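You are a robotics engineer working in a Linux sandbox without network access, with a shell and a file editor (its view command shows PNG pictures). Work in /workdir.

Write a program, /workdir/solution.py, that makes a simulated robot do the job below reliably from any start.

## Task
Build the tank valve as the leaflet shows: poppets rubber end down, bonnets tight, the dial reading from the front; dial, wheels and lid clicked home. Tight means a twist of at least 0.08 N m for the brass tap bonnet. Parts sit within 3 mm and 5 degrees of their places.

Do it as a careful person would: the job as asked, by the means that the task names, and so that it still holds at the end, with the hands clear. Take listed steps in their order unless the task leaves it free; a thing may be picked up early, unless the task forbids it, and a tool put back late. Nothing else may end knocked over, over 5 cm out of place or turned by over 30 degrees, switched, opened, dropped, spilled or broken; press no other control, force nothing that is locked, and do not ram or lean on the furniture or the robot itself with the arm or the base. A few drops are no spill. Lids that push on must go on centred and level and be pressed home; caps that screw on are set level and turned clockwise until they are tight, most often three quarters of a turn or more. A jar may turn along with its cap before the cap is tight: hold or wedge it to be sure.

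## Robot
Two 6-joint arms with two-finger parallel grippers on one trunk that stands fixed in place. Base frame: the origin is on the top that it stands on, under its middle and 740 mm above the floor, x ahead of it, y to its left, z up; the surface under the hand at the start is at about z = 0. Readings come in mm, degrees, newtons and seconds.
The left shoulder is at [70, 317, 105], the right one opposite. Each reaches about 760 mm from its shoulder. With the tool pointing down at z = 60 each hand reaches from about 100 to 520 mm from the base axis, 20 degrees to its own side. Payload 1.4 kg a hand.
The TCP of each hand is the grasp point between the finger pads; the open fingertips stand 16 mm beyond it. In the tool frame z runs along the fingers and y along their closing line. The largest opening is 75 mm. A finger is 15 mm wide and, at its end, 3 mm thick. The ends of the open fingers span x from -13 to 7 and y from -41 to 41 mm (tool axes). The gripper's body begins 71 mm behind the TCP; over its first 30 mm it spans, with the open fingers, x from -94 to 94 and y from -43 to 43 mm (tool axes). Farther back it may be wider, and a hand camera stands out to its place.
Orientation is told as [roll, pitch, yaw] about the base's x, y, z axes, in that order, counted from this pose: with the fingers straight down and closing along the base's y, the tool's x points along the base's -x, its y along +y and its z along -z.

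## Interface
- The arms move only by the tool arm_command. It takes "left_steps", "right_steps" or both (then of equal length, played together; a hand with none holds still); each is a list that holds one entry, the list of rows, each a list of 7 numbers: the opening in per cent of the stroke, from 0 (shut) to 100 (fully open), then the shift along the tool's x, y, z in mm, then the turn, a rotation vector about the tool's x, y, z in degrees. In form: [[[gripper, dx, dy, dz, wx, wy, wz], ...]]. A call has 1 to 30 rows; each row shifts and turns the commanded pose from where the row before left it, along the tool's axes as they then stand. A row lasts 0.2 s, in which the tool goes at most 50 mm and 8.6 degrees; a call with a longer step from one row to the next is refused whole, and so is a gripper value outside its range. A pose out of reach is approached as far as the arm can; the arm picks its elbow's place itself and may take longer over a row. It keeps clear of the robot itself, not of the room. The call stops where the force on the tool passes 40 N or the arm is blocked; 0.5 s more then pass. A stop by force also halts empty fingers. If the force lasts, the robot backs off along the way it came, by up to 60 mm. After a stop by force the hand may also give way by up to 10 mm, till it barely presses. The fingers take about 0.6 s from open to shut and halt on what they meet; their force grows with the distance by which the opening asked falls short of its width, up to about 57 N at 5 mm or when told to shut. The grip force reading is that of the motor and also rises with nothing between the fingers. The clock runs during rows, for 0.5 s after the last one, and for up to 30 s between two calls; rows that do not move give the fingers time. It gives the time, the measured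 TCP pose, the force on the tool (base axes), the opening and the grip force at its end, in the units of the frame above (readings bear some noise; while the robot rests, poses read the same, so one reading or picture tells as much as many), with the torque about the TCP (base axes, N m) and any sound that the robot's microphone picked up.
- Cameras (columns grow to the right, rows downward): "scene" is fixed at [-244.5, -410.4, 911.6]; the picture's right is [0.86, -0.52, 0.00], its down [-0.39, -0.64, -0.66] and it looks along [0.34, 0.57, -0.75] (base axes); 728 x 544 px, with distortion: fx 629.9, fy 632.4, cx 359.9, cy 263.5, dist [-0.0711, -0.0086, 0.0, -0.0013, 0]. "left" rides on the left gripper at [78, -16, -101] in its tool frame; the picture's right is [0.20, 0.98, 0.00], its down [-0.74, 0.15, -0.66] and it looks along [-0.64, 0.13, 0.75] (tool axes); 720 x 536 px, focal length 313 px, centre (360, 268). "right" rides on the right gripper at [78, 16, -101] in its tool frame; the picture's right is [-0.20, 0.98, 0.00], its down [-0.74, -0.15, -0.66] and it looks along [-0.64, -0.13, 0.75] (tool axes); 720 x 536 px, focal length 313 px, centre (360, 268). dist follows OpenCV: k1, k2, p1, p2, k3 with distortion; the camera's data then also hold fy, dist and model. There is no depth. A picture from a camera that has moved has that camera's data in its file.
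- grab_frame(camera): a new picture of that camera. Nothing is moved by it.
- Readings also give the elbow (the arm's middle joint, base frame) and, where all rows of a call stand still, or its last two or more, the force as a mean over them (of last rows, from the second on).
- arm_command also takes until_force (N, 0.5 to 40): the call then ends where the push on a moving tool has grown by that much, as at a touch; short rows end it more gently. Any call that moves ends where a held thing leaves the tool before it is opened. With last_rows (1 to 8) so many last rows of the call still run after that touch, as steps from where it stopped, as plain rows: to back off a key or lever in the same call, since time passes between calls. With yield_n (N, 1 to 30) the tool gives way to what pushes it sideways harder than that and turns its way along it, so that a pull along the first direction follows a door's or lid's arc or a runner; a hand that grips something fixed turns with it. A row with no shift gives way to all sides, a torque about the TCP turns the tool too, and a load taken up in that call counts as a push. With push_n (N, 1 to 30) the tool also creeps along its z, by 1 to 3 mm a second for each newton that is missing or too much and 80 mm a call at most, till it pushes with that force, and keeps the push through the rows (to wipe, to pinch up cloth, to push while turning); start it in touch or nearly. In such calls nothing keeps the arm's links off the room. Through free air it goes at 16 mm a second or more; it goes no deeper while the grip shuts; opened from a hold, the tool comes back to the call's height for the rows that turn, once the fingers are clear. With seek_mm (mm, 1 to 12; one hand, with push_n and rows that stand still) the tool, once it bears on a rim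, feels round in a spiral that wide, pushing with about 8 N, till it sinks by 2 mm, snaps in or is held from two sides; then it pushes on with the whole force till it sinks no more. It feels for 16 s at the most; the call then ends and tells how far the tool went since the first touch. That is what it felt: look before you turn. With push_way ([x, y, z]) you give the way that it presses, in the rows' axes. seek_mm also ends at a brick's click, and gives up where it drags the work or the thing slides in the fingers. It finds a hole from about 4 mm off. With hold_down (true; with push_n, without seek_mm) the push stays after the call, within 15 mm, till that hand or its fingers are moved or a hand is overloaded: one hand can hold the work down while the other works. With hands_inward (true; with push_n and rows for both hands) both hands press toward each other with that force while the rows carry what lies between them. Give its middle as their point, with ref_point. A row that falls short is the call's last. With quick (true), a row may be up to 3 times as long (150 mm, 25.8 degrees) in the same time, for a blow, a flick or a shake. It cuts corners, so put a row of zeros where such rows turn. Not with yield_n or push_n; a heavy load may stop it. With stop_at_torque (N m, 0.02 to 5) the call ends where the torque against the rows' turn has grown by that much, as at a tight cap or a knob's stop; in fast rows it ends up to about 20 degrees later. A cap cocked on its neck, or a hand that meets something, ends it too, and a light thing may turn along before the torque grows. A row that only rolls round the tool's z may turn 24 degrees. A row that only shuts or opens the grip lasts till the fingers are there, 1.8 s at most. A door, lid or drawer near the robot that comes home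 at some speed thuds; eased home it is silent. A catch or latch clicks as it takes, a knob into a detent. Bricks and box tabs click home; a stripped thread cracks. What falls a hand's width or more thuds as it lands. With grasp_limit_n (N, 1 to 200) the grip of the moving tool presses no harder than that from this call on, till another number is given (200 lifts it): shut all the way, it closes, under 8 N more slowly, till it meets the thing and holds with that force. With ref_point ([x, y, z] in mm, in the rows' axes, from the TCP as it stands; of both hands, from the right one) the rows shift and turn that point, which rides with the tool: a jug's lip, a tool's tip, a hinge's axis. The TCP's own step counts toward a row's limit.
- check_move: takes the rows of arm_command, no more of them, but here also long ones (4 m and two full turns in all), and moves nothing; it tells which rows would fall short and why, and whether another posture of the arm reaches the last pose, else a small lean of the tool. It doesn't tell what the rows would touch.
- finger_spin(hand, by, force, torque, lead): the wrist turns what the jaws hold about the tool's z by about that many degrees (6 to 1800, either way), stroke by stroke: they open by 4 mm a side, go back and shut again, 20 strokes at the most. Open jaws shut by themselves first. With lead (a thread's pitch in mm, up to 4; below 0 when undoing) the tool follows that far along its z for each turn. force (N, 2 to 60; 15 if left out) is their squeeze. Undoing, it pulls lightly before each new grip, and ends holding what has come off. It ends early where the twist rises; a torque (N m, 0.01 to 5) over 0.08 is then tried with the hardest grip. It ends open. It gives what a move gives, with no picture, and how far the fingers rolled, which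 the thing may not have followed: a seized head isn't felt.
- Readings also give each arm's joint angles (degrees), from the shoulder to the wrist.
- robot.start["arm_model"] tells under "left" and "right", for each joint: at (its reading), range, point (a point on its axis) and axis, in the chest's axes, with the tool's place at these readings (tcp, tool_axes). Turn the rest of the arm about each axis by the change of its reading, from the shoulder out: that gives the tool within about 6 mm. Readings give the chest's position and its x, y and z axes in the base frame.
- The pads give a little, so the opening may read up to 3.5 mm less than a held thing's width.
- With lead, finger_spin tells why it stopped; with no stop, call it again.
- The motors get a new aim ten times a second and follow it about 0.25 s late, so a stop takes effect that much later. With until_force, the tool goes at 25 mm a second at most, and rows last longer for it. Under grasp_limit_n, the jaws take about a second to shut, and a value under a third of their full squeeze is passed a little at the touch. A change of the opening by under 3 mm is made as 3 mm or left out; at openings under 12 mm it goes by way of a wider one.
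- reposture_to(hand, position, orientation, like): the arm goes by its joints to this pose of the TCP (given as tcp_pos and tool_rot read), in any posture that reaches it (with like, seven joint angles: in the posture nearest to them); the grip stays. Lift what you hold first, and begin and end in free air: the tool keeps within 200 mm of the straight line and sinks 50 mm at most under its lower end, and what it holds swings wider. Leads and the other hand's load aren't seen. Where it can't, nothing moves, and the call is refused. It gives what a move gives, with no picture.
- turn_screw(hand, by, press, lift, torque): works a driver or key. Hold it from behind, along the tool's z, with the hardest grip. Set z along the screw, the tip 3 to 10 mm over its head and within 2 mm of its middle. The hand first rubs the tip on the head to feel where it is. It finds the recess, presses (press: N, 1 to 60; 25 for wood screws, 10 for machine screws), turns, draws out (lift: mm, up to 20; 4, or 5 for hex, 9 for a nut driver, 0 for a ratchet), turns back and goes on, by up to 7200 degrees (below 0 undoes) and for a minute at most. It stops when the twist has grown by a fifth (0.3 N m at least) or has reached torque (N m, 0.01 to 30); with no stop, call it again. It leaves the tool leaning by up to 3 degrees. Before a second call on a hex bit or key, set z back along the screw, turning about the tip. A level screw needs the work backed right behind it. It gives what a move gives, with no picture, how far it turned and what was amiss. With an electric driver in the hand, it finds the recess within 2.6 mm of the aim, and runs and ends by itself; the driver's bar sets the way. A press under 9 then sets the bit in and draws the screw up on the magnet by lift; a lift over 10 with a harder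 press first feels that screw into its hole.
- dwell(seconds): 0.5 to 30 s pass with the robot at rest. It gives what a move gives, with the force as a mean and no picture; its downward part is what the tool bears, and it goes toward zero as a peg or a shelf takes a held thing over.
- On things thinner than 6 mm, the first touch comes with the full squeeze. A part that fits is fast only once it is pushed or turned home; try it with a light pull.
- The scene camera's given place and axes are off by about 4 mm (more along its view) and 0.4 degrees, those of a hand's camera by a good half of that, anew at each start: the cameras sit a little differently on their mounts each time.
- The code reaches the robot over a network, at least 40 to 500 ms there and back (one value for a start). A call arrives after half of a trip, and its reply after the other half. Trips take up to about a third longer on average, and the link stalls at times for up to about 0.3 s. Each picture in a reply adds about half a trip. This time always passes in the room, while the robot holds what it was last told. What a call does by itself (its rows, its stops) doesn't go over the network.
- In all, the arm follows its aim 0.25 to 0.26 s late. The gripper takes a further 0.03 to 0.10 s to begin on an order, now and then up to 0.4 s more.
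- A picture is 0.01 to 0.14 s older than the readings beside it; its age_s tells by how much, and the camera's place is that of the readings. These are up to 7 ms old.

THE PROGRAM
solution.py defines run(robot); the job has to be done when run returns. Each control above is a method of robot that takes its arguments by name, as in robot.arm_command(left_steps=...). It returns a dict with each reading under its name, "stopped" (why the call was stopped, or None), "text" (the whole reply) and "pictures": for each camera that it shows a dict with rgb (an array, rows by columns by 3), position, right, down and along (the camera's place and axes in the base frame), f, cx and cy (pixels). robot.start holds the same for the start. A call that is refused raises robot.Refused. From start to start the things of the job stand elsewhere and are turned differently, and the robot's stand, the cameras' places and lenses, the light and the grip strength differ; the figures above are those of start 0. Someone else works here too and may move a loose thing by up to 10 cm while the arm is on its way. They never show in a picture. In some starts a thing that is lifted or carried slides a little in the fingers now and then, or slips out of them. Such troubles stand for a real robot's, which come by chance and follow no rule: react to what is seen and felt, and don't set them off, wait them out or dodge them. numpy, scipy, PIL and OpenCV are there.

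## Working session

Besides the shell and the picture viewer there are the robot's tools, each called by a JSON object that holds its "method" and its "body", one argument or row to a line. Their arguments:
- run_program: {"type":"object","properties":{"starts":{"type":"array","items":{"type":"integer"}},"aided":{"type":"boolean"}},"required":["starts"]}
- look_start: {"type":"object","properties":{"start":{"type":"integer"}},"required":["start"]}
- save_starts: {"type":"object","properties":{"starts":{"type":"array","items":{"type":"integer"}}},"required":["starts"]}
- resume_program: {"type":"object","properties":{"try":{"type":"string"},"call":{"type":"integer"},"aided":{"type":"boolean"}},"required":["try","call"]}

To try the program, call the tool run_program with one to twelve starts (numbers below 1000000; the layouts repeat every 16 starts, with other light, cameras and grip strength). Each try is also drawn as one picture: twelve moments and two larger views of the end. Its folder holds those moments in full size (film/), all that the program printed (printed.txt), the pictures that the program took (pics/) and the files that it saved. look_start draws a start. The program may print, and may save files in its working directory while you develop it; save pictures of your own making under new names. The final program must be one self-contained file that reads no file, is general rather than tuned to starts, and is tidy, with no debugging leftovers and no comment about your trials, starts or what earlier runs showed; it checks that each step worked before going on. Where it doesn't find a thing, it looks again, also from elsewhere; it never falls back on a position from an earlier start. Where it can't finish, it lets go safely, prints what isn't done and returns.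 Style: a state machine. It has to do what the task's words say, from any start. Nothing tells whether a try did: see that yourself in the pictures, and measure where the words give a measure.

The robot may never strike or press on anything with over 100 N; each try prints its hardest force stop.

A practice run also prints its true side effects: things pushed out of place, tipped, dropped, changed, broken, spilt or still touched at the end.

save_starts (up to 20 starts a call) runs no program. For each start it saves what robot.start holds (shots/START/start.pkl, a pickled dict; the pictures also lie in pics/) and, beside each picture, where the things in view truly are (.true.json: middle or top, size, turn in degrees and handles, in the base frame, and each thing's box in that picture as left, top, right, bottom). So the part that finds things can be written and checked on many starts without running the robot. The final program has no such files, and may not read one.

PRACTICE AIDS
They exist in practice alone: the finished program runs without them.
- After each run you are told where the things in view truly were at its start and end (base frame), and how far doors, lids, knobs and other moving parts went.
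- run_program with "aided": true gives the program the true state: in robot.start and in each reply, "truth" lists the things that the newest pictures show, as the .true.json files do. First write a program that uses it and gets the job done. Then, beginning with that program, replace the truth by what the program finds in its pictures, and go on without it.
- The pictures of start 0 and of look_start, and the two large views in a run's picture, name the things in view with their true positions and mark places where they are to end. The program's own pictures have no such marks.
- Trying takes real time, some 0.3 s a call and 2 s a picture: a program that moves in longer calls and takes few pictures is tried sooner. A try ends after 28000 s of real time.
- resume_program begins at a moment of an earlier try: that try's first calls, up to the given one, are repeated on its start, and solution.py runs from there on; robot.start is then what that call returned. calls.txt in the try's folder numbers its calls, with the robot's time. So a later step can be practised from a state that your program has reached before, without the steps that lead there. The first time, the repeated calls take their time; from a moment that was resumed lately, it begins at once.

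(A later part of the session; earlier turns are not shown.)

```bash
cd /workdir && cat src/g_bench.py src/h_find.py
```

```text
# --------------------------------------------------------------------------------------
# What stands on the bench, and ways for the arms that keep clear of it.
# --------------------------------------------------------------------------------------

PARKED = np.array([0.0, -20, 58, 80, 90, 0])
TALLEST_PART, SMALL_PART = 80.0, 45.0
BENCH_LOW, BENCH_HIGH = (-380.0, -770.0), (440.0, 680.0)    # from the valve; walls are behind and to the right
FAR = 60.0      # gaps wider than this are not told apart


def ball_gaps(balls, others):
    """For each row of balls, the least gap to the others (one set, or a set for each row)."""
    spans = np.linalg.norm(balls[:, :, None, :3] - others[..., None, :, :3], axis=-1)
    return (spans - balls[:, :, None, 3] - others[..., None, :, 3]).min(axis=(1, 2))


class Bench:
    def __init__(self, arms):
        self.arms = arms
        self.things = [Thing(STAND, np.eye(4), seated=True)]
        self.valve = None
        self.ground = []        # places where things have stood
        self.dice = np.random.default_rng(0)

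    def find(self, kind, seated=False):
        return [thing for thing in self.things if thing.kind is kind and thing.seated == seated]

    def missing(self):
        return [kind for kind, count in LOOSE_THINGS.items()
                if sum(thing.kind is kind for thing in self.things) < count]

    @property
    def unseen_height(self):
        """Up to here things may stand that are not known."""
        return TALLEST_PART if HOUSING in self.missing() else SMALL_PART

    def base(self, step):
        return self.find(step.base, seated=True)[0]

    def within(self, points):
        """Which points lie where loose things can be: on the bench, and not behind the leaflet."""
        places = carry(inverse(self.valve.pose), points)[..., :2]
        inside = ((places - 10 > BENCH_LOW) & (places + 10 < BENCH_HIGH)).all(axis=-1)
        for leaflet in self.find(LEAFLET, seated=True):
            x, y, _ = np.moveaxis(carry(inverse(leaflet.pose), points), -1, 0)
            inside &= (x < -95) | (np.abs(y) > 205)
        return inside

    def free_spots(self, thing, count=14):
        """Places with room for a thing, within the stretch of bench that things were seen on."""
        anchors = [self.valve.pose[:2, 3]] + [foot(arm.side)[:2, 3] for arm in self.arms]
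        outline = ConvexHull(np.array(self.ground + anchors)).equations
        spots = np.array([(x, y, 20.0) for x in range(120, 520, 30) for y in range(-510, 511, 30)])
        spots = spots[(spots[:, :2] @ outline[:, :2].T + outline[:, 2]).max(axis=1) < 0]
        room = np.min([other.kind.shape.distance(carry(inverse(other.pose), spots))
                       for other in self.things if other is not thing], axis=0)
        room -= norm(thing.kind.shape.size[:2]) / 2
        found = []
        for index in np.argsort(-room):
            if room[index] > 20 and all(norm(spots[index, :2] - spot) > 65 for spot in found):
                found.append(spots[index, :2])
        return found[:count]

    def gaps(self, balls, skip=()):
        """For each row of balls, the least gap to the things and to the walls."""
        centres, radii = balls[..., :3].reshape(-1, 3), balls[..., 3].ravel()
        gaps = np.full(len(centres), FAR)
        if self.valve:
            x, y, _ = carry(inverse(self.valve.pose), centres).T
            gaps = np.minimum(gaps, np.minimum(BENCH_HIGH[0] - x, y - BENCH_LOW[1]) - radii)
        for thing in self.things:
            if thing in skip:
                continue
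            shape, local = thing.kind.shape, carry(inverse(thing.pose), centres)
            near = np.flatnonzero(shape.box_distance(local) - radii < np.minimum(gaps, FAR / 2))
            if len(near):
                gaps[near] = np.minimum(gaps[near], shape.distance(local[near]) - radii[near])
        return gaps.reshape(balls.shape[:-1]).min(axis=-1)

    def room(self, arm, joints, width, skip=(), load=None, alone=False):
        """For each row of joint angles: the arm's gap to things, and its height over the bench.

        alone: reckon with the other arm parked, wherever it is now.
        """
        *body, tools = arm.frames(joints)
        hand = gripper_balls(arm.side, round(width))
        if load:
            shape, skip = load.thing.kind.shape, [load.thing]
            dots, _ = shape.dots(shape.radius / 3)
            hand = np.vstack([hand, np.c_[carry(load.pose, dots), np.full(len(dots), 2.0)]])
        hand = place_balls(tools, hand)
        body = [place_balls(frames, balls) for frames, balls in zip(body, LINK_BALLS)]
        moving = np.concatenate([hand] + body[1:], axis=1)
        coarse = moving[:, (moving[0, :, 3] > 7) | (np.arange(moving.shape[1]) % 5 == 0)]
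        other = next(each for each in self.arms if each is not arm)
        *others, other_tool = other.frames(PARKED if alone else other.joints)
        other_hand = gripper_balls(other.side, round(other.width))
        standing = np.vstack([place_balls(f, balls)[0] for f, balls in zip(others, LINK_BALLS)]
                             + [place_balls(other_tool, other_hand[other_hand[:, 3] > 12][::2])[0]])
        gaps = [self.gaps(moving, skip), ball_gaps(coarse, standing),
                ball_gaps(hand[:, hand[0, :, 3] > 7], body[0])]
        return np.min(gaps, axis=0), (moving[..., 2] - moving[..., 3]).min(axis=1)

    def risen(self, arm, joints, height):
        """Joint angles that lift the tool to a height, leaning outward as far as that takes."""
        tool = arm.frames(joints)[-1][0]
        if tool[2, 3] >= height:
            return joints
        outward = unit((tool[:3, 3] - foot(arm.side)[:3, 3]) * (1, 1, 0))
        options = arm.joints_for([
            pose(np.r_[tool[:2, 3], height] - outward * pull, turn(np.cross(outward, UP) * lean) @ tool[:3, :3])
            for lean in range(0, 70, 6) for pull in (0, 30, 70)])
        options = options[joint_room(options) > 3]
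        return options[np.abs(options - joints).sum(axis=1).argmin()] if len(options) else joints

    def usual_routes(self, arm, goal):
        """Lists of waypoints to a goal: straight, by way of greater heights, and with the arm folded."""
        routes = [[goal]]
        for height in (120, 160, 210, 270):
            first, last = self.risen(arm, arm.joints, height), self.risen(arm, goal, height)
            routes += [[first, goal], [last, goal], [first, last, goal]]
        for share in (0.3, 0.6, 1.0):
            fold = share * np.array([0, 1, 1, 1, 0.5, 0])
            routes.append([first, first + (PARKED - first) * fold, last + (PARKED - last) * fold, last, goal])
        return routes

    def detour(self, start, goal, free):
        """Waypoints round what is in the way, from random trees that grow from both ends till they meet."""
        trees = [[[start]], [[goal]]]
        lowest, highest = np.min([start, goal, PARKED], axis=0) - 15, np.max([start, goal, PARKED], axis=0) + 15
        for count in range(300):
            target = np.clip(self.dice.uniform(lowest - count / 4, highest + count / 4), JOINT_LOW + 8, JOINT_HIGH - 8)
            for tree in trees[::1 if count % 2 else -1]:
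                chain = tree[np.abs([chain[-1] - target for chain in tree]).sum(axis=1).argmin()]
                path = joint_path([chain[-1], target], 2.5)
                clear = np.r_[free(path), False].argmin()
                target = target if clear == len(path) else path[int(0.8 * clear)]
                tree.append(chain + [target])
            if clear == len(path):
                points, route = trees[0][-1] + trees[1][-1][::-1], [start]
                while route[-1] is not goal:
                    route.append(next((point for point in points[:0:-1]
                                       if free(joint_path([route[-1], point], 2.5)).all()), goal))
                return route[1:]
        return [goal]

    def route(self, arm, goal):
        """Waypoints from where the arm is to the goal, with as much room as is to be had."""
        def room(path):
            gap, height = self.room(arm, path, max(arm.width, arm.opening), load=arm.load)
            return np.minimum(gap, height - self.unseen_height), height

        def cost(route):
            gap, height = room(joint_path([arm.joints, *route], 2.5))
            lowness = np.maximum(1 - height / TALLEST_PART, 0) * 25
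            costs = np.maximum(1 - gap / wanted, 0) ** 2 * 45 + (height / 12 if arm.load else lowness)
            return route_length(arm.joints, route) + costs.sum() if gap.min() > least else math.inf

        wanted = 15 if len(arm.sightings) > 2 else 40
        least = min(wanted / 3, room(np.array([arm.joints, goal]))[0].min() - 1.5)
        best = min(self.usual_routes(arm, goal), key=cost)
        if cost(best) == math.inf:
            best = min((self.detour(arm.joints, goal, lambda path: room(path)[0] > least + margin)
                        for margin in (0.2, 0.2, 1.0)), key=cost)
        return best if cost(best) < math.inf else None

    def travel(self, arm, goal):
        def short_by():
            step = to_step(inverse(arm.tool) @ arm.frames(goal)[-1][0])
            return max(norm(step[:3]), 2 * norm(step[3:]))

        if short_by() < 5:
            return
        waypoints = self.route(arm, goal) if joint_room(goal) > 0 else None
        if waypoints is None:
            raise Setback(f"there is no clear way for the {arm.name} arm")
        stopped = arm.follow(waypoints)
        if stopped or short_by() > 15:
            raise Setback(f"the {arm.name} arm did not arrive ({stopped})")

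    def vantages(self, arm, target, distances, count=1500, room=25.0, alone=False):
        """Rows of joint angles from which the camera looks down on a point, past the fingers."""
        draw = lambda low, high: self.dice.uniform(low, high, count)
        bearing = heading(target - foot(arm.side)[:3, 3])
        tools = (hinges(2, bearing + draw(-30, 30)) @ hinges(1, -draw(-15, 85))
                 @ hinges(0, draw(-40, 40)) @ hinges(2, draw(-115, 115)) @ pose(rotation=DOWNWARD))
        rays = unit(np.c_[draw(-0.15, 0.15), draw(-0.5, -0.38), np.ones(count)])
        spots = carry(arm.mount, rays * draw(*distances)[:, None])
        tools[:, :3, 3] = target - np.einsum("nij,nj->ni", tools[:, :3, :3], spots)
        joints = arm.joints_for(tools)
        steep = unit((tools @ arm.mount)[:, :3, 3] - target)[:, 2] > 0.55
        joints = joints[steep & (joint_room(joints) > 6)][:120]
        if not len(joints):
            return joints
        gap, height = self.room(arm, joints, max(arm.width, arm.opening), alone=alone)
        return joints[(gap > room) & (height > self.unseen_height + room)]


def route_length(start, waypoints):
    legs = np.abs(np.diff([start, *waypoints], axis=0)) * (1.3, 1.3, 1, 0.7, 0.7, 0.7)
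    return float(np.linalg.norm(legs, axis=1).sum())


# --------------------------------------------------------------------------------------
# Finding things in pictures.
# --------------------------------------------------------------------------------------

GOOD_FIT, POOR_FIT = 0.6, 0.4


def peaks(scores, count, apart_by):
    """The rows and columns of the highest values that lie some cells apart."""
    scores, found = scores.astype(np.float32), []
    for _ in range(count):
        row, column = np.unravel_index(scores.argmax(), scores.shape)
        found.append((row, column))
        cv2.circle(scores, (int(column), int(row)), apart_by, float(scores.min()), -1)
    return found


def find_valve(view, leeway=(12, 12, 8, 1, 1, 6)):
    """The best fit of the valve: first its red tank, then all its edges."""
    cell = 8
    grid = np.stack(np.meshgrid(np.arange(-200, 900, cell), np.arange(-900, 900, cell), [35.0]), -1)[:, :, 0]
    pixels = view.project(grid)
    colour = np.log(view.sample(pixels) + 5)
    redness = np.clip((colour[..., 0] - colour[..., 1] - 1.5 * np.abs(colour[..., 1] - colour[..., 2] - 0.1)) / 0.5, 0, 1)
    redness *= view.inside(pixels)
    offsets = np.arange(-16, 17) * cell
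    radius = np.hypot(*np.meshgrid(offsets, offsets))
    kernel = 1.0 * ((radius > 60) & (radius < 100)) - 0.7 * ((radius > 108) & (radius < 128))
    fits = []
    for spot in peaks(cv2.filter2D(redness.astype(np.float32), -1, kernel), 2, 15):
        poses = [flat(*grid[spot][:2], 0, yaw) for yaw in range(0, 360, 10)]
        for _, start in search_shape(view, VALVE.shape, poses, level_shifts(27, 3), keep=6, spread=1):
            fits.append(fit_shape(VALVE.shape, start, [(view, view.camera)], leeway, (3, 2, 1.5), 2.0))
    return max(fits, key=lambda fit: fit.quality, default=Fit(np.eye(4), 0.0, 0, np.zeros((6, 6))))


def find_leaflet(view, valve):
    """The best fit of the leaflet, which stands behind the valve and faces it."""
    shifts = np.array([(x, y, 0) for x in range(-110, 111, 6) for y in range(-300, 301, 6)], float)
    poses = [valve @ flat(290, 0, 0, yaw) for yaw in np.arange(-40, 41, 2.5)]
    found = search_shape(view, LEAFLET.shape, poses, shifts @ valve[:3, :3].T, keep=4)
    fits = [fit_shape(LEAFLET.shape, start, [(view, view.camera)], (10, 10, 4, 0.7, 0.7, 3), (5, 3, 2))
            for _, start in found]
    return max(fits, key=lambda fit: fit.quality, default=Fit(np.eye(4), 0.0, 0, np.zeros((6, 6))))


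def see_valve(view, shape, expected, search):
    """Fit the valve near where it is expected; if need be, search widely around there."""
    sight, leeway = [(view, view.camera)], (20, 20, 20, 6, 6, 6)
    fit = fit_shape(shape, expected, sight, leeway, (6, 4, 3, 2, 1.5))
    if search and fit.quality < 0.65:
        middle = carry(expected, (0, 0, 55))
        ray = middle - view.camera[:3, 3]
        poses = [pose(middle, turn(unit(ray) * roll)) @ pose(-middle) @ expected for roll in range(-9, 10, 3)]
        across = np.linalg.svd(ray[None])[2][[1, 2, 0]]
        shifts = level_shifts(0.2, 0.009, (-0.08, -0.04, 0, 0.04, 0.08)) @ across * norm(ray)
        for _, start in search_shape(view, shape, poses, shifts, keep=3, spread=3):
            other = fit_shape(shape, start, sight, leeway, (8, 6, 4, 3, 2, 1.5))
            fit = max(fit, other, key=lambda each: each.quality)
    return fit


def read_dial(view, seen):
    """The dial's pose with its x toward the top of its scale, and how well the scale matched."""
    angles = np.arange(-180, 180, 2.0)
    points = carry(inverse(view.camera) @ seen, ring(11.5, 14.9, corners=len(angles), phase=-180))
    shown = view.shows(points)
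    if shown.mean() < 0.6:
        return seen, 0.0
    colours = view.sample(view.pixels(points)[:, None])[:, 0]
    tint = np.log(colours[:, 0] + 10) - np.log(colours[:, 1] + 10)
    turns = np.arange(-180, 180, 0.5)
    at = wrap(angles[shown] - turns[:, None])
    scales = np.interp(at, (-92, -86, 51, 57, 86, 92), (0, -0.6, -0.6, 1, 1, 0))
    matches = unit(scales - scales.mean(axis=1, keepdims=True)) @ unit(tint[shown] - tint[shown].mean())
    if matches.max() < 0.8:
        return seen, 0.0
    return seen @ flat(0, 0, 0, turns[matches.argmax()]), float(matches.max())


def at_rest(kind, seen):
    """The pose nearest to a seen one in which a thing stands or lies level."""
    rest = max(kind.rests, key=lambda rest: rest[2, :3] @ seen[2, :3])
    level = flat(0, 0, 0, yaw_of(seen @ inverse(rest))) @ rest
    shift = carry(seen, kind.shape.middle) - carry(level, kind.shape.middle)
    return shifted(level, shift * (1, 1, abs(shift[2]) > 5))


def nearest_turn(kind, seen, expected):
    """Of the poses that look like the seen one, that which is turned most like the expected one."""
    if kind is DIAL:
        return seen
    yaw = yaw_of(inverse(seen) @ expected)
    return seen @ flat(0, 0, 0, yaw - wrap(yaw, kind.period) if kind.period else yaw)


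class Eyes:
    """Fits things to pictures, minding what else is known to stand in the way."""

    def __init__(self, bench):
        self.bench = bench

    def screen(self, view, thing):
        eye, to_camera = view.camera[:3, 3], inverse(view.camera)
        cone = lambda each: math.degrees(math.asin(min(1, (each.kind.shape.radius + 10) / norm(each.middle - eye))))
        view.screens = [(other.kind.shape, to_camera @ other.pose, 0.8) for other in self.bench.things
                        if other is not thing
                        and angle_between(other.middle - eye, thing.middle - eye) < cone(other) + cone(thing)]

    def fit(self, thing, views, start, slack, reaches=(5, 3, 2, 1.5)):
        for view in views:
            self.screen(view, thing)
        fit = fit_shape(thing.kind.shape, start, [(view, view.camera) for view in views], slack, reaches,
                        gap=2.0 if thing.kind.shape.radius < 40 else 3.0)
        if thing.kind is DIAL:
            fit.pose = read_dial(views[-1], fit.pose)[0]
        return fit

    def fit_resting(self, thing, views, start, leeway=3.0):
        """Fit a thing that rests on something level."""
        middle = inverse(start) @ pose(carry(start, thing.kind.shape.middle))
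        spin = 0.1 if thing.kind.period == 0 and abs(start[2, 2]) > 0.7 else 2 * leeway
        return self.fit(thing, views, start, slack_about(middle, (leeway, leeway, 1.0, 0.4, 0.4, spin)))

    def fit_seated(self, thing, view):
        """Fit a part where it was put in, unless it is seen clearly better higher up or lower down."""
        kind, leeway = thing.kind, (0.7, 0.7, 3, 2, 2, 4)
        turns = [thing.pose @ flat(0, 0, 0, yaw) for yaw in (range(0, kind.period, 6) if 0 < kind.period < 90 else [0])]
        self.screen(view, thing)
        best = (-1.0, None)
        for heights, odds in ((range(-2, 3), 1.0), (range(-6, 25), 0.9)):
            for _, start in search_shape(view, kind.shape, turns, np.outer(heights, UP), keep=2):
                fit = self.fit(thing, [view], start, leeway)
                best = max(best, (odds * fit.quality, fit), key=lambda each: each[0])
        return best[1] or Fit(thing.pose, 0.0, 0, np.zeros((6, 6)))

    def check_load(self, arm, view):
        """See how the held thing sits in the fingers."""
        load = arm.load
        thing, tool, spot = load.thing, arm.tool, load.grip.spot
        fit = self.fit(thing, [view], thing.pose, slack_about(spot, (0.5, 0.5, 0.5, 0.5, 1.5, 0.5)))
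        if fit.quality < GOOD_FIT or norm(carry(fit.pose, spot[:3, 3]) - carry(thing.pose, spot[:3, 3])) > 1:
            loose = slack_about(spot, (2, 0.7, 4, 1, 8, 1))
            slides = np.array([(x, 0, z) for x in range(-6, 7) for z in range(-4, 12)], float) @ tool[:3, :3].T
            poses = [thing.pose @ spot @ pose(rotation=rot_y(tilt)) @ inverse(spot) for tilt in range(-24, 25, 6)]
            starts = [fit.pose] + [start for _, start in search_shape(view, thing.kind.shape, poses, slides)]
            other = max((self.fit(thing, [view], start, loose) for start in starts), key=lambda each: each.quality)
            fit = other if other.quality > fit.quality + 0.03 else fit
        if fit.quality > POOR_FIT:
            thing.pose, load.pose = fit.pose, inverse(tool) @ fit.pose
        return fit
```

```bash
cd /workdir && cat src/h_spot.py src/i_plan.py src/j_search.py
```

```text
# --------------------------------------------------------------------------------------
# Telling loose things by their paint and their outline.
# --------------------------------------------------------------------------------------

# The least and the most of three tones: brightness, red over green, and green over blue,
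# as logarithms, and less those of the bench.
PAINTS = {
    "bench": ((-0.35, -0.04, -0.05), (0.25, 0.06, 0.08)),
    "black": ((-9, -0.08, -0.1), (-0.35, 0.08, 0.08)),
    "white": ((0.3, -0.15, -0.1), (9, 0.12, 0.15)),
    "steel": ((-9, -0.05, -0.05), (9, 0.09, 0.11)),
    "mirror": ((-9, -0.05, -0.05), (9, 0.3, 0.4)),
    "brown": ((-9, 0.15, 0.12), (0.2, 0.32, 0.33)),
    "brass": ((-9, 0.11, 0.28), (9, 0.35, 0.8)),
    "gleam": ((-0.3, -0.05, 0.16), (9, 0.35, 0.8)),
    "yellow": ((-9, 0.12, 0.8), (9, 0.42, 9)),
    "red": ((-9, 0.55, -0.1), (9, 9, 0.3)),
    "green": ((-9, -9, 0), (9, -0.3, 0.6))}
COARSEST = 2.1                          # mm a pixel; beyond this a picture tells nothing
SURE, LIKELY, GONE = 0.52, 0.38, 0.27   # scores: a thing is there; worth a closer look; not there
MOST_DOUBT = 4.5
CELL = 4
CELLS = np.stack(np.meshgrid(np.arange(-20, 880, CELL), np.arange(-900, 901, CELL), [15.0]), -1)[:, :, 0]


def painted(tones, paint):
    """How well tones agree with a paint, from 0 to 1."""
    low, high = np.array(PAINTS[paint], np.float32)
    share = np.clip(1 - (np.maximum(low - tones, tones - high) / (0.25, 0.08, 0.14)).max(axis=-1), 0, 1)
    return share * np.clip(np.abs(tones[..., 0]) / 0.2, 0, 1) if paint == "steel" else share


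def doubt_from(eye, points):
    """How far off the place of a thing on the bench may be when it is seen from the eye."""
    return np.sum((points - eye) ** 2, axis=-1) / np.maximum(eye[2] - points[..., 2], 20) / 200


class Spotter:
    def __init__(self, bench, eyes):
        self.bench, self.eyes = bench, eyes
        self.upset = {BONNET}       # kinds that are looked for in every way that they can lie

    def rests(self, kind):
        return kind.rests if kind in self.upset else kind.rests[:1]

    def open_sight(self, view, points):
        """Which points are near enough, and are hidden by no known thing."""
        to_camera = inverse(view.camera)
        view.screens = [(thing.kind.shape, to_camera @ thing.pose, 3.0) for thing in self.bench.things]
        local = carry(to_camera, points)
        shown = self.bench.within(points) & (np.linalg.norm(local, axis=-1) < COARSEST * view.focal[0])
        shown[shown] = view.shows(local[shown])
        return shown

    def tones(self, view):
        if view.tones is None:
            red, green, blue = np.moveaxis(np.log(view.image + 10), 2, 0)
            tones, size = np.dstack([(red + green + blue) / 3, red - green, green - blue]), red.shape[::-1]
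            pixels = np.stack(np.meshgrid(np.arange(4, size[0], 8), np.arange(4, size[1], 8)), axis=-1)
            coarse = cv2.resize(tones, pixels.shape[1::-1], interpolation=cv2.INTER_AREA)
            bare = self.open_sight(view, view.on_level(pixels, 0).reshape(coarse.shape))
            usual = np.array([4.7, 0.02, 0.07])
            bare &= np.abs(coarse - usual)[..., 1:].max(axis=2) < 0.13
            if bare.sum() > 50:
                usual = np.median(coarse[bare], axis=0)
            levels = (np.where(bare, coarse[..., 0], usual[0]) * 45).astype(np.uint8)
            tones[..., 0] -= cv2.resize(cv2.GaussianBlur(cv2.medianBlur(levels, 21) / 45, (0, 0), 2), size)
            tones[..., 1:] -= usual[1:]
            view.tones = tones
        return view.tones

    def patches(self, view, kind, shown):
        """Spots over those cells that the picture shows, where it has a blot of a kind's paint."""
        points = CELLS * (1, 1, 0.65 * kind.shape.size[2] / CELLS[0, 0, 2])
        shares = np.zeros(shown.shape, np.float32)
        shares[shown] = painted(view.sample(view.project(points), self.tones(view))[shown], kind.paint)
        radius = (19 if kind is LID else min(kind.shape.size[:2]) / 2) / CELL
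        blots = np.subtract(*(cv2.GaussianBlur(shares, (0, 0), spread * radius + 0.5) for spread in (0.6, 2.0)))
        return [points[spot] for spot in peaks(blots, 3, round(2.5 * radius) + 3) if blots[spot] > 0.12]

    def likeness(self, thing, view):
        """How much of a thing is in sight, and how well the picture has its paints and bare bench round it."""
        shape, placed = thing.kind.shape, inverse(view.camera) @ thing.pose
        tones, eye = self.tones(view), inverse(placed)[:3, 3]
        if carry(placed, shape.corners)[:, 2].min() < 20:
            return 0.0, 0.0
        self.eyes.screen(view, thing)
        corners = view.pixels(carry(placed, shape.middle + (shape.corners - shape.middle) * 1.5))
        pixels = np.stack(np.meshgrid(*np.linspace(corners.min(0), corners.max(0), 50).T), -1).reshape(-1, 2)
        behind = eye + unit(view.rays(pixels)) @ thing.pose[:3, :3] * (norm(eye - shape.middle) + shape.radius)
        solids = [solid for solid in shape.solids if solid.paint != "clear"]
        shares = np.array([solid.crossing(behind, eye, 0.0) for solid in solids])
        paints = np.array([solid.paint or thing.kind.paint for solid in solids])[shares.argmax(axis=0)]
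        shares = shares.max(axis=0)
        shown = view.shows(carry(placed, behind + (eye - behind) * shares[:, None]))
        inside, around = shown & (shares > 0), shown & shape.hides(behind, eye, 6.0) & ~shape.hides(behind, eye, 2.0)
        if not inside.any():
            return 0.0, 0.0
        tones = view.sample(pixels[None], tones)[0]
        groups = [painted(tones[inside & (paints == paint)], paint) for paint in sorted(set(paints[inside]))]
        within = math.exp(np.average([math.log(0.03 + 0.97 * group.mean()) for group in groups],
                                     weights=[math.sqrt(len(group)) for group in groups]))
        bare = (painted(tones[around], "bench").sum() + 4) / (around.sum() + 5)
        return inside.sum() / np.sum(shares > 0), math.sqrt(within * bare)

    def score(self, thing, view, fit):
        in_sight, likeness = self.likeness(thing, view)
        return fit.quality * likeness * min(1, in_sight / 0.5) * fit.points / (fit.points + 10)

    def identify(self, kind, view, spot, rests, reach):
        """The score and the pose of the thing of a kind near a spot that suits the picture best.

        The first of the rests is the likeliest one.
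        """
        eye, best = view.camera[:3, 3], (0.0, None)
        shifts = level_shifts(reach, max(2 * norm(spot - eye) / view.focal[0], reach / 16))
        for rank, rest in enumerate(rests):
            odds = 0.93 if rank else 1.0
            middle = carry(rest, kind.shape.middle)
            place = eye + (spot - eye) * (middle[2] - eye[2]) / (spot[2] - eye[2])
            period = kind.period if abs(rest[2, 2]) > 0.99 else 360
            turns = np.arange(0, period, min(15, 400 / kind.shape.radius, period / 4)) if period else [0]
            poses = [flat(*place, yaw) @ pose(-middle) @ rest for yaw in turns]
            self.eyes.screen(view, Thing(kind, poses[0]))
            for promise, start in search_shape(view, kind.shape, poses, shifts, keep=3):
                if (promise + 0.25) * odds > max(best[0], 0.55):
                    fit = self.eyes.fit_resting(Thing(kind, start), [view], start)
                    score = odds * self.score(Thing(kind, fit.pose), view, fit)
                    best = max(best, (score, fit.pose), key=lambda each: each[0])
        return best

    def candidates(self, view, kind, shown):
        """Scores and poses of things of a kind that the picture may show."""
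        for block in self.bench.find(BLOCK) if kind is POPPET else ():
            for x in POPPET_HOLES:
                rest = pose(UP * POPPET_HOLE_FLOOR)
                yield self.identify(kind, view, carry(block.pose @ flat(x, 0) @ rest, kind.shape.middle), [rest], 5)
        for spot in self.patches(view, kind, shown):
            yield self.identify(kind, view, spot, self.rests(kind), 10 + 0.45 * kind.shape.radius)

    def discover(self, view):
        """Add the missing things that the picture shows well. Returns those that it only hints at."""
        leads, shown = [], self.open_sight(view, CELLS)
        for kind in self.bench.missing():
            for score, seen in sorted(self.candidates(view, kind, shown), key=lambda each: -each[0]):
                if score < LIKELY:
                    break
                thing = Thing(kind, at_rest(kind, seen))
                thing.doubt = doubt_from(view.camera[:3, 3], thing.middle)
                if self.bench.gaps(np.r_[thing.middle, 0][None]) < 1:
                    continue
                if score > SURE and thing.doubt < MOST_DOUBT and kind in self.bench.missing():
                    self.bench.things.append(thing)
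                    self.bench.ground.append(thing.pose[:2, 3])
                    shown = self.open_sight(view, CELLS)
                else:
                    leads.append((score, thing))
        return leads

    def confirm(self, thing, view):
        """Look for a thing round where it was last seen. Take its pose, or strike it off if it is gone."""
        self.bench.things.remove(thing)
        kind, floor = thing.kind, carry(thing.pose, thing.kind.shape.corners)[:, 2].min()
        rests = [raised(rest, floor * (floor > 5)) for rest in self.rests(kind)]
        score, seen = self.identify(kind, view, thing.middle, rests, 8 + 3 * thing.doubt + 0.3 * kind.shape.radius)
        fit = self.eyes.fit_resting(thing, [view], thing.pose)
        if self.score(Thing(kind, fit.pose), view, fit) > max(score - 0.02, GONE):
            seen = fit.pose
        elif score < GONE:
            return False
        thing.pose, thing.doubt = nearest_turn(kind, seen, thing.pose), doubt_from(view.camera[:3, 3], thing.middle)
        self.bench.things.append(thing)
        return True

    def review(self, view, skip=None):
        """Bring up to date the loose things that the picture shows well. Returns those that are gone."""
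        gone = []
        for thing in [thing for thing in self.bench.things if not thing.seated and thing is not skip]:
            doubt = doubt_from(view.camera[:3, 3], thing.middle)
            in_sight, likeness = self.likeness(thing, view) if doubt < 3 else (0, 0)
            if in_sight > 0.85 and (doubt < 0.6 * thing.doubt or likeness < 0.5):
                if self.confirm(thing, view):
                    thing.pose = at_rest(thing.kind, thing.pose)
                else:
                    gone.append(thing)
        return gone
# --------------------------------------------------------------------------------------
# Choosing the arm and the grip for a part, and a stop on the bench where one grip won't do.
# --------------------------------------------------------------------------------------

LIFT = 45.0         # a part is taken from this far above, and lifted as far
PLAY = 22.0         # by so much the fingers stand wider than a part before they take it
LET_GO = 9.0        # and by so much when they let go of it
STOP_COST = 15.0


@dataclass
class Move:
    arm: Arm
    thing: Thing
    grip: Grip
    goal: np.ndarray    # the thing's pose when it is let go
    final: bool         # whether that is its place on the valve
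    cost: float


def cheapest(moves):
    return min((move for move in moves if move and move.cost < np.inf), key=lambda move: move.cost, default=None)


def upright_enough(tools):
    return (tools[:, 2, 2] < -0.4) & (np.abs(tools[:, 2, 1]) < 0.2)


def squeeze_cost(gaps):
    return np.where(gaps > 0.8, 12 / np.maximum(gaps, 0.8) ** 1.5, np.inf)


def strain(arm, tools, lift):
    """The cost of holding the tool at each pose and lifting it from there; inf if out of reach."""
    costs = np.full(len(tools), np.inf)
    sound = np.flatnonzero(upright_enough(tools))
    if len(sound):
        sight = -tools[sound, 2, :3] @ unit((-78, 0, 125))
        costs[sound] = 40 * np.maximum(0.65 - sight, 0) ** 2
        for height in (0, lift):
            room = joint_room(arm.joints_for(raised(tools[sound], height)))
            costs[sound] += np.where(room > 3, (np.maximum(14 - room, 0) / 9) ** 2, np.inf)
    return costs


class Planner:
    def __init__(self, bench):
        self.bench = bench
        self.failed = []    # moves that came to nothing

    def access(self, arm, tools, widths, lift, skip=()):
        """Like strain, but also weighing the room that the hand has there."""
        costs = strain(arm, tools, lift)
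        for width in np.unique(widths):
            chosen = np.flatnonzero(np.isfinite(costs) & (widths == width))
            if not len(chosen):
                continue
            _, first, same = np.unique(tools[chosen].round(2).reshape(-1, 16) + 0.0, axis=0,
                                       return_index=True, return_inverse=True)
            gaps = np.full(len(first), FAR)
            for height in (0, 0.3 * lift, lift):
                clear = np.flatnonzero(gaps > 0)
                if len(clear):
                    joints = arm.joints_for(raised(tools[chosen[first[clear]]], height))
                    room = self.bench.room(arm, joints, width, skip, alone=True)
                    gaps[clear] = np.minimum(gaps[clear], np.minimum(*room))
            costs[chosen] += squeeze_cost(gaps[same.ravel()])
        return costs

    def picks(self, arm, thing, grips, lift=LIFT):
        tools = thing.pose @ np.array([grip.tool for grip in grips])
        widths = np.minimum([grip.width + PLAY for grip in grips], STROKE)
        failed = [move.grip for move in self.failed if move.arm is arm]
        return self.access(arm, tools, widths, lift) + [grip.cost + 4 * failed.count(grip) for grip in grips]

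    def places(self, arm, thing, grips, goals, lift):
        """The costs of letting go, by goal and grip."""
        tools = goals[:, None] @ np.array([grip.tool for grip in grips])
        widths = np.tile([grip.width + LET_GO for grip in grips], len(goals))
        return self.access(arm, tools.reshape(-1, 4, 4), widths, lift, [thing]).reshape(len(goals), -1)

    def move_to(self, thing, goals, lift, final, arms=None):
        """The best move of a thing to one of the goals, if there is any."""
        moves = []
        for arm in arms or self.bench.arms:
            picks = self.picks(arm, thing, thing.kind.grips)
            grips = [grip for grip, cost in zip(thing.kind.grips, picks) if cost < np.inf]
            if grips:
                costs = self.places(arm, thing, grips, goals, lift) + picks[np.isfinite(picks)]
                goal, grip = np.unravel_index(costs.argmin(), costs.shape)
                moves.append(Move(arm, thing, grips[grip], goals[goal], final, costs.min()))
        return cheapest(moves)

    def stops(self, thing, rests):
        """Poses in which a thing could be put down, and the rest that each of them has."""
        found = [(flat(*spot, 0, yaw) @ rest, index) for spot in self.bench.free_spots(thing)
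                 for index, rest in enumerate(rests) for yaw in range(0, 360, 30)]
        return np.array([stop for stop, _ in found]).reshape(-1, 4, 4), np.array([index for _, index in found], int)

    def stopover(self, thing, goals, lift):
        """The best move to a free spot on the bench from which the thing gets to a goal, in some more moves."""
        kind, arms = thing.kind, self.bench.arms
        rests = kind.rests[:1] if thing.pose[2, 2] > 0.9 else kind.rests
        stops, ways = self.stops(thing, rests)
        if not len(stops):
            return None
        own, extra = np.array([grip.tool for grip in kind.grips]), np.array([grip.cost for grip in kind.grips])
        balls = gripper_balls(1, 30)
        holds = np.full((len(arms), len(stops), len(own)), np.inf)      # costs by arm, stop and grip
        for index, rest in enumerate(rests):
            placed = place_balls(rest @ own, balls)
            low = squeeze_cost((placed[..., 2] - placed[..., 3]).min(axis=1))
            usable = np.flatnonzero(np.isfinite(low) & upright_enough(rest @ own))
            tools = (stops[ways == index, None] @ own[usable]).reshape(-1, 4, 4)
            for costs, arm in zip(holds, arms):
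                costs[np.ix_(ways == index, usable)] = low[usable] + strain(arm, tools, LIFT).reshape(np.sum(ways == index), -1)
        onward = np.array([self.places(arm, thing, kind.grips, goals, lift).min(axis=0) for arm in arms])
        for _ in range(3):
            values = STOP_COST + (holds + (onward + extra)[:, None]).min(axis=(0, 2))
            onward = np.minimum(onward, (holds + values[:, None]).min(axis=1))
        picks = np.array([self.picks(arm, thing, kind.grips) for arm in arms])
        totals = (holds + picks[:, None]).min(axis=(0, 2)) + values
        moves = []
        for index in np.argsort(totals)[:min(40, np.isfinite(totals).sum())]:
            if any(move.cost < totals[index] + 5 for move in moves):
                break
            move = self.move_to(thing, stops[index:index + 1], LIFT, False)
            if move:
                now, thing.pose = thing.pose, stops[index]
                move.cost += STOP_COST + np.min([self.picks(arm, thing, kind.grips) for arm in arms] + onward)
                thing.pose = now
                moves.append(move)
        return cheapest(moves)

    def put_down(self, arm):
        """The best move that frees a hand of what it holds."""
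        load = arm.load
        stops, ways = self.stops(load.thing, load.thing.kind.rests)
        if len(stops):
            costs = self.places(arm, load.thing, [load.grip], stops, LIFT)[:, 0] + STOP_COST * (ways > 0)
            if costs.min() < np.inf:
                return Move(arm, load.thing, load.grip, stops[costs.argmin()], False, costs.min())
        return None

    def plan(self, step, things):
        """The best next move for a step, with one of the things that would do for it."""
        goals = np.array([step.seat(self.bench.base(step).pose, step.release, yaw) for yaw in step.yaws])
        lift = step.clear - step.release
        direct = cheapest(self.move_to(thing, goals, lift, True) for thing in things)
        if direct and direct.cost < 40:
            return direct
        return cheapest([direct] + [self.stopover(thing, goals, lift) for thing in things])

# --------------------------------------------------------------------------------------
# Where to look next for things that are missing.
# --------------------------------------------------------------------------------------

class Search:
    """The hope that a missing thing is at each of some places: cells of the bench, and leads."""

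    def __init__(self, bench, centre, spreads):
        """spreads: pairs of a distance from the centre and the hope for a cell within it."""
        self.bench = bench
        cells = CELLS[::6, ::6].reshape(-1, 3)
        reach = np.min([np.linalg.norm(cells - foot(arm.side)[:3, 3], axis=1) for arm in bench.arms], axis=0)
        self.places = cells[(reach < 780) & bench.within(cells)]
        away = np.linalg.norm(self.places[:, :2] - centre[:2], axis=1)
        self.hope = sum(share / (1 + (away / radius) ** 8) for radius, share in spreads)
        self.kinds = [None] * len(self.places)

    def chances(self, camera):
        """How likely a hand's camera at a pose is to show well enough what is at each place."""
        local = carry(inverse(camera), self.places)
        x, y = (local[:, :2] / np.maximum(local[:, 2:], 1)).T
        open_sight = (np.abs(x) < 1.05) & (-0.78 < y) & (y < 0.5) & ((y < -0.2) | (np.abs(x) > 0.45 + 0.6 * y))
        limit = np.where(np.equal(self.kinds, None), 8.0, MOST_DOUBT)
        return open_sight * np.clip(2 - 2 * doubt_from(camera[:3, 3], self.places) / limit, 0, 1)

    def looked(self, view, leads):
        if view.joints is not None:
            shown = view.shows(carry(inverse(view.camera), self.places))
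            self.hope *= 1 - self.chances(view.camera) * np.where(shown, 0.85, 0.4)
        for score, thing in leads:
            hope = 700 * (score - LIKELY) + 10
            near = np.flatnonzero(np.linalg.norm(self.places - thing.middle, axis=1) < 35)
            if not any(self.kinds[index] is thing.kind for index in near):
                self.places, self.hope = np.vstack([self.places, thing.middle]), np.r_[self.hope, hope]
                self.kinds.append(thing.kind)

    def next_look(self):
        """The arm and the joint angles that promise the most for the way."""
        missing = [None] + self.bench.missing()
        taken = self.bench.gaps(np.c_[self.places, np.zeros(len(self.places))][:, None]) < 3
        hope = self.hope * [kind in missing for kind in self.kinds] * ~taken + 1e-12
        options = []
        for index in self.bench.dice.choice(len(hope), 8, p=hope ** 1.5 / np.sum(hope ** 1.5)):
            for arm in self.bench.arms:
                rows = self.bench.vantages(arm, self.places[index], (200, 400), 400, alone=True)[:25]
                for joints, tool in zip(rows, arm.frames(rows)[-1] if len(rows) else ()):
                    gain = hope @ self.chances(tool @ arm.mount)
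                    options.append((gain / (400 + route_length(arm.joints, [joints])), arm, joints))
        if not options:
            raise Setback("no arm can look where things may be")
        return max(options, key=lambda option: option[0])[1:]
```

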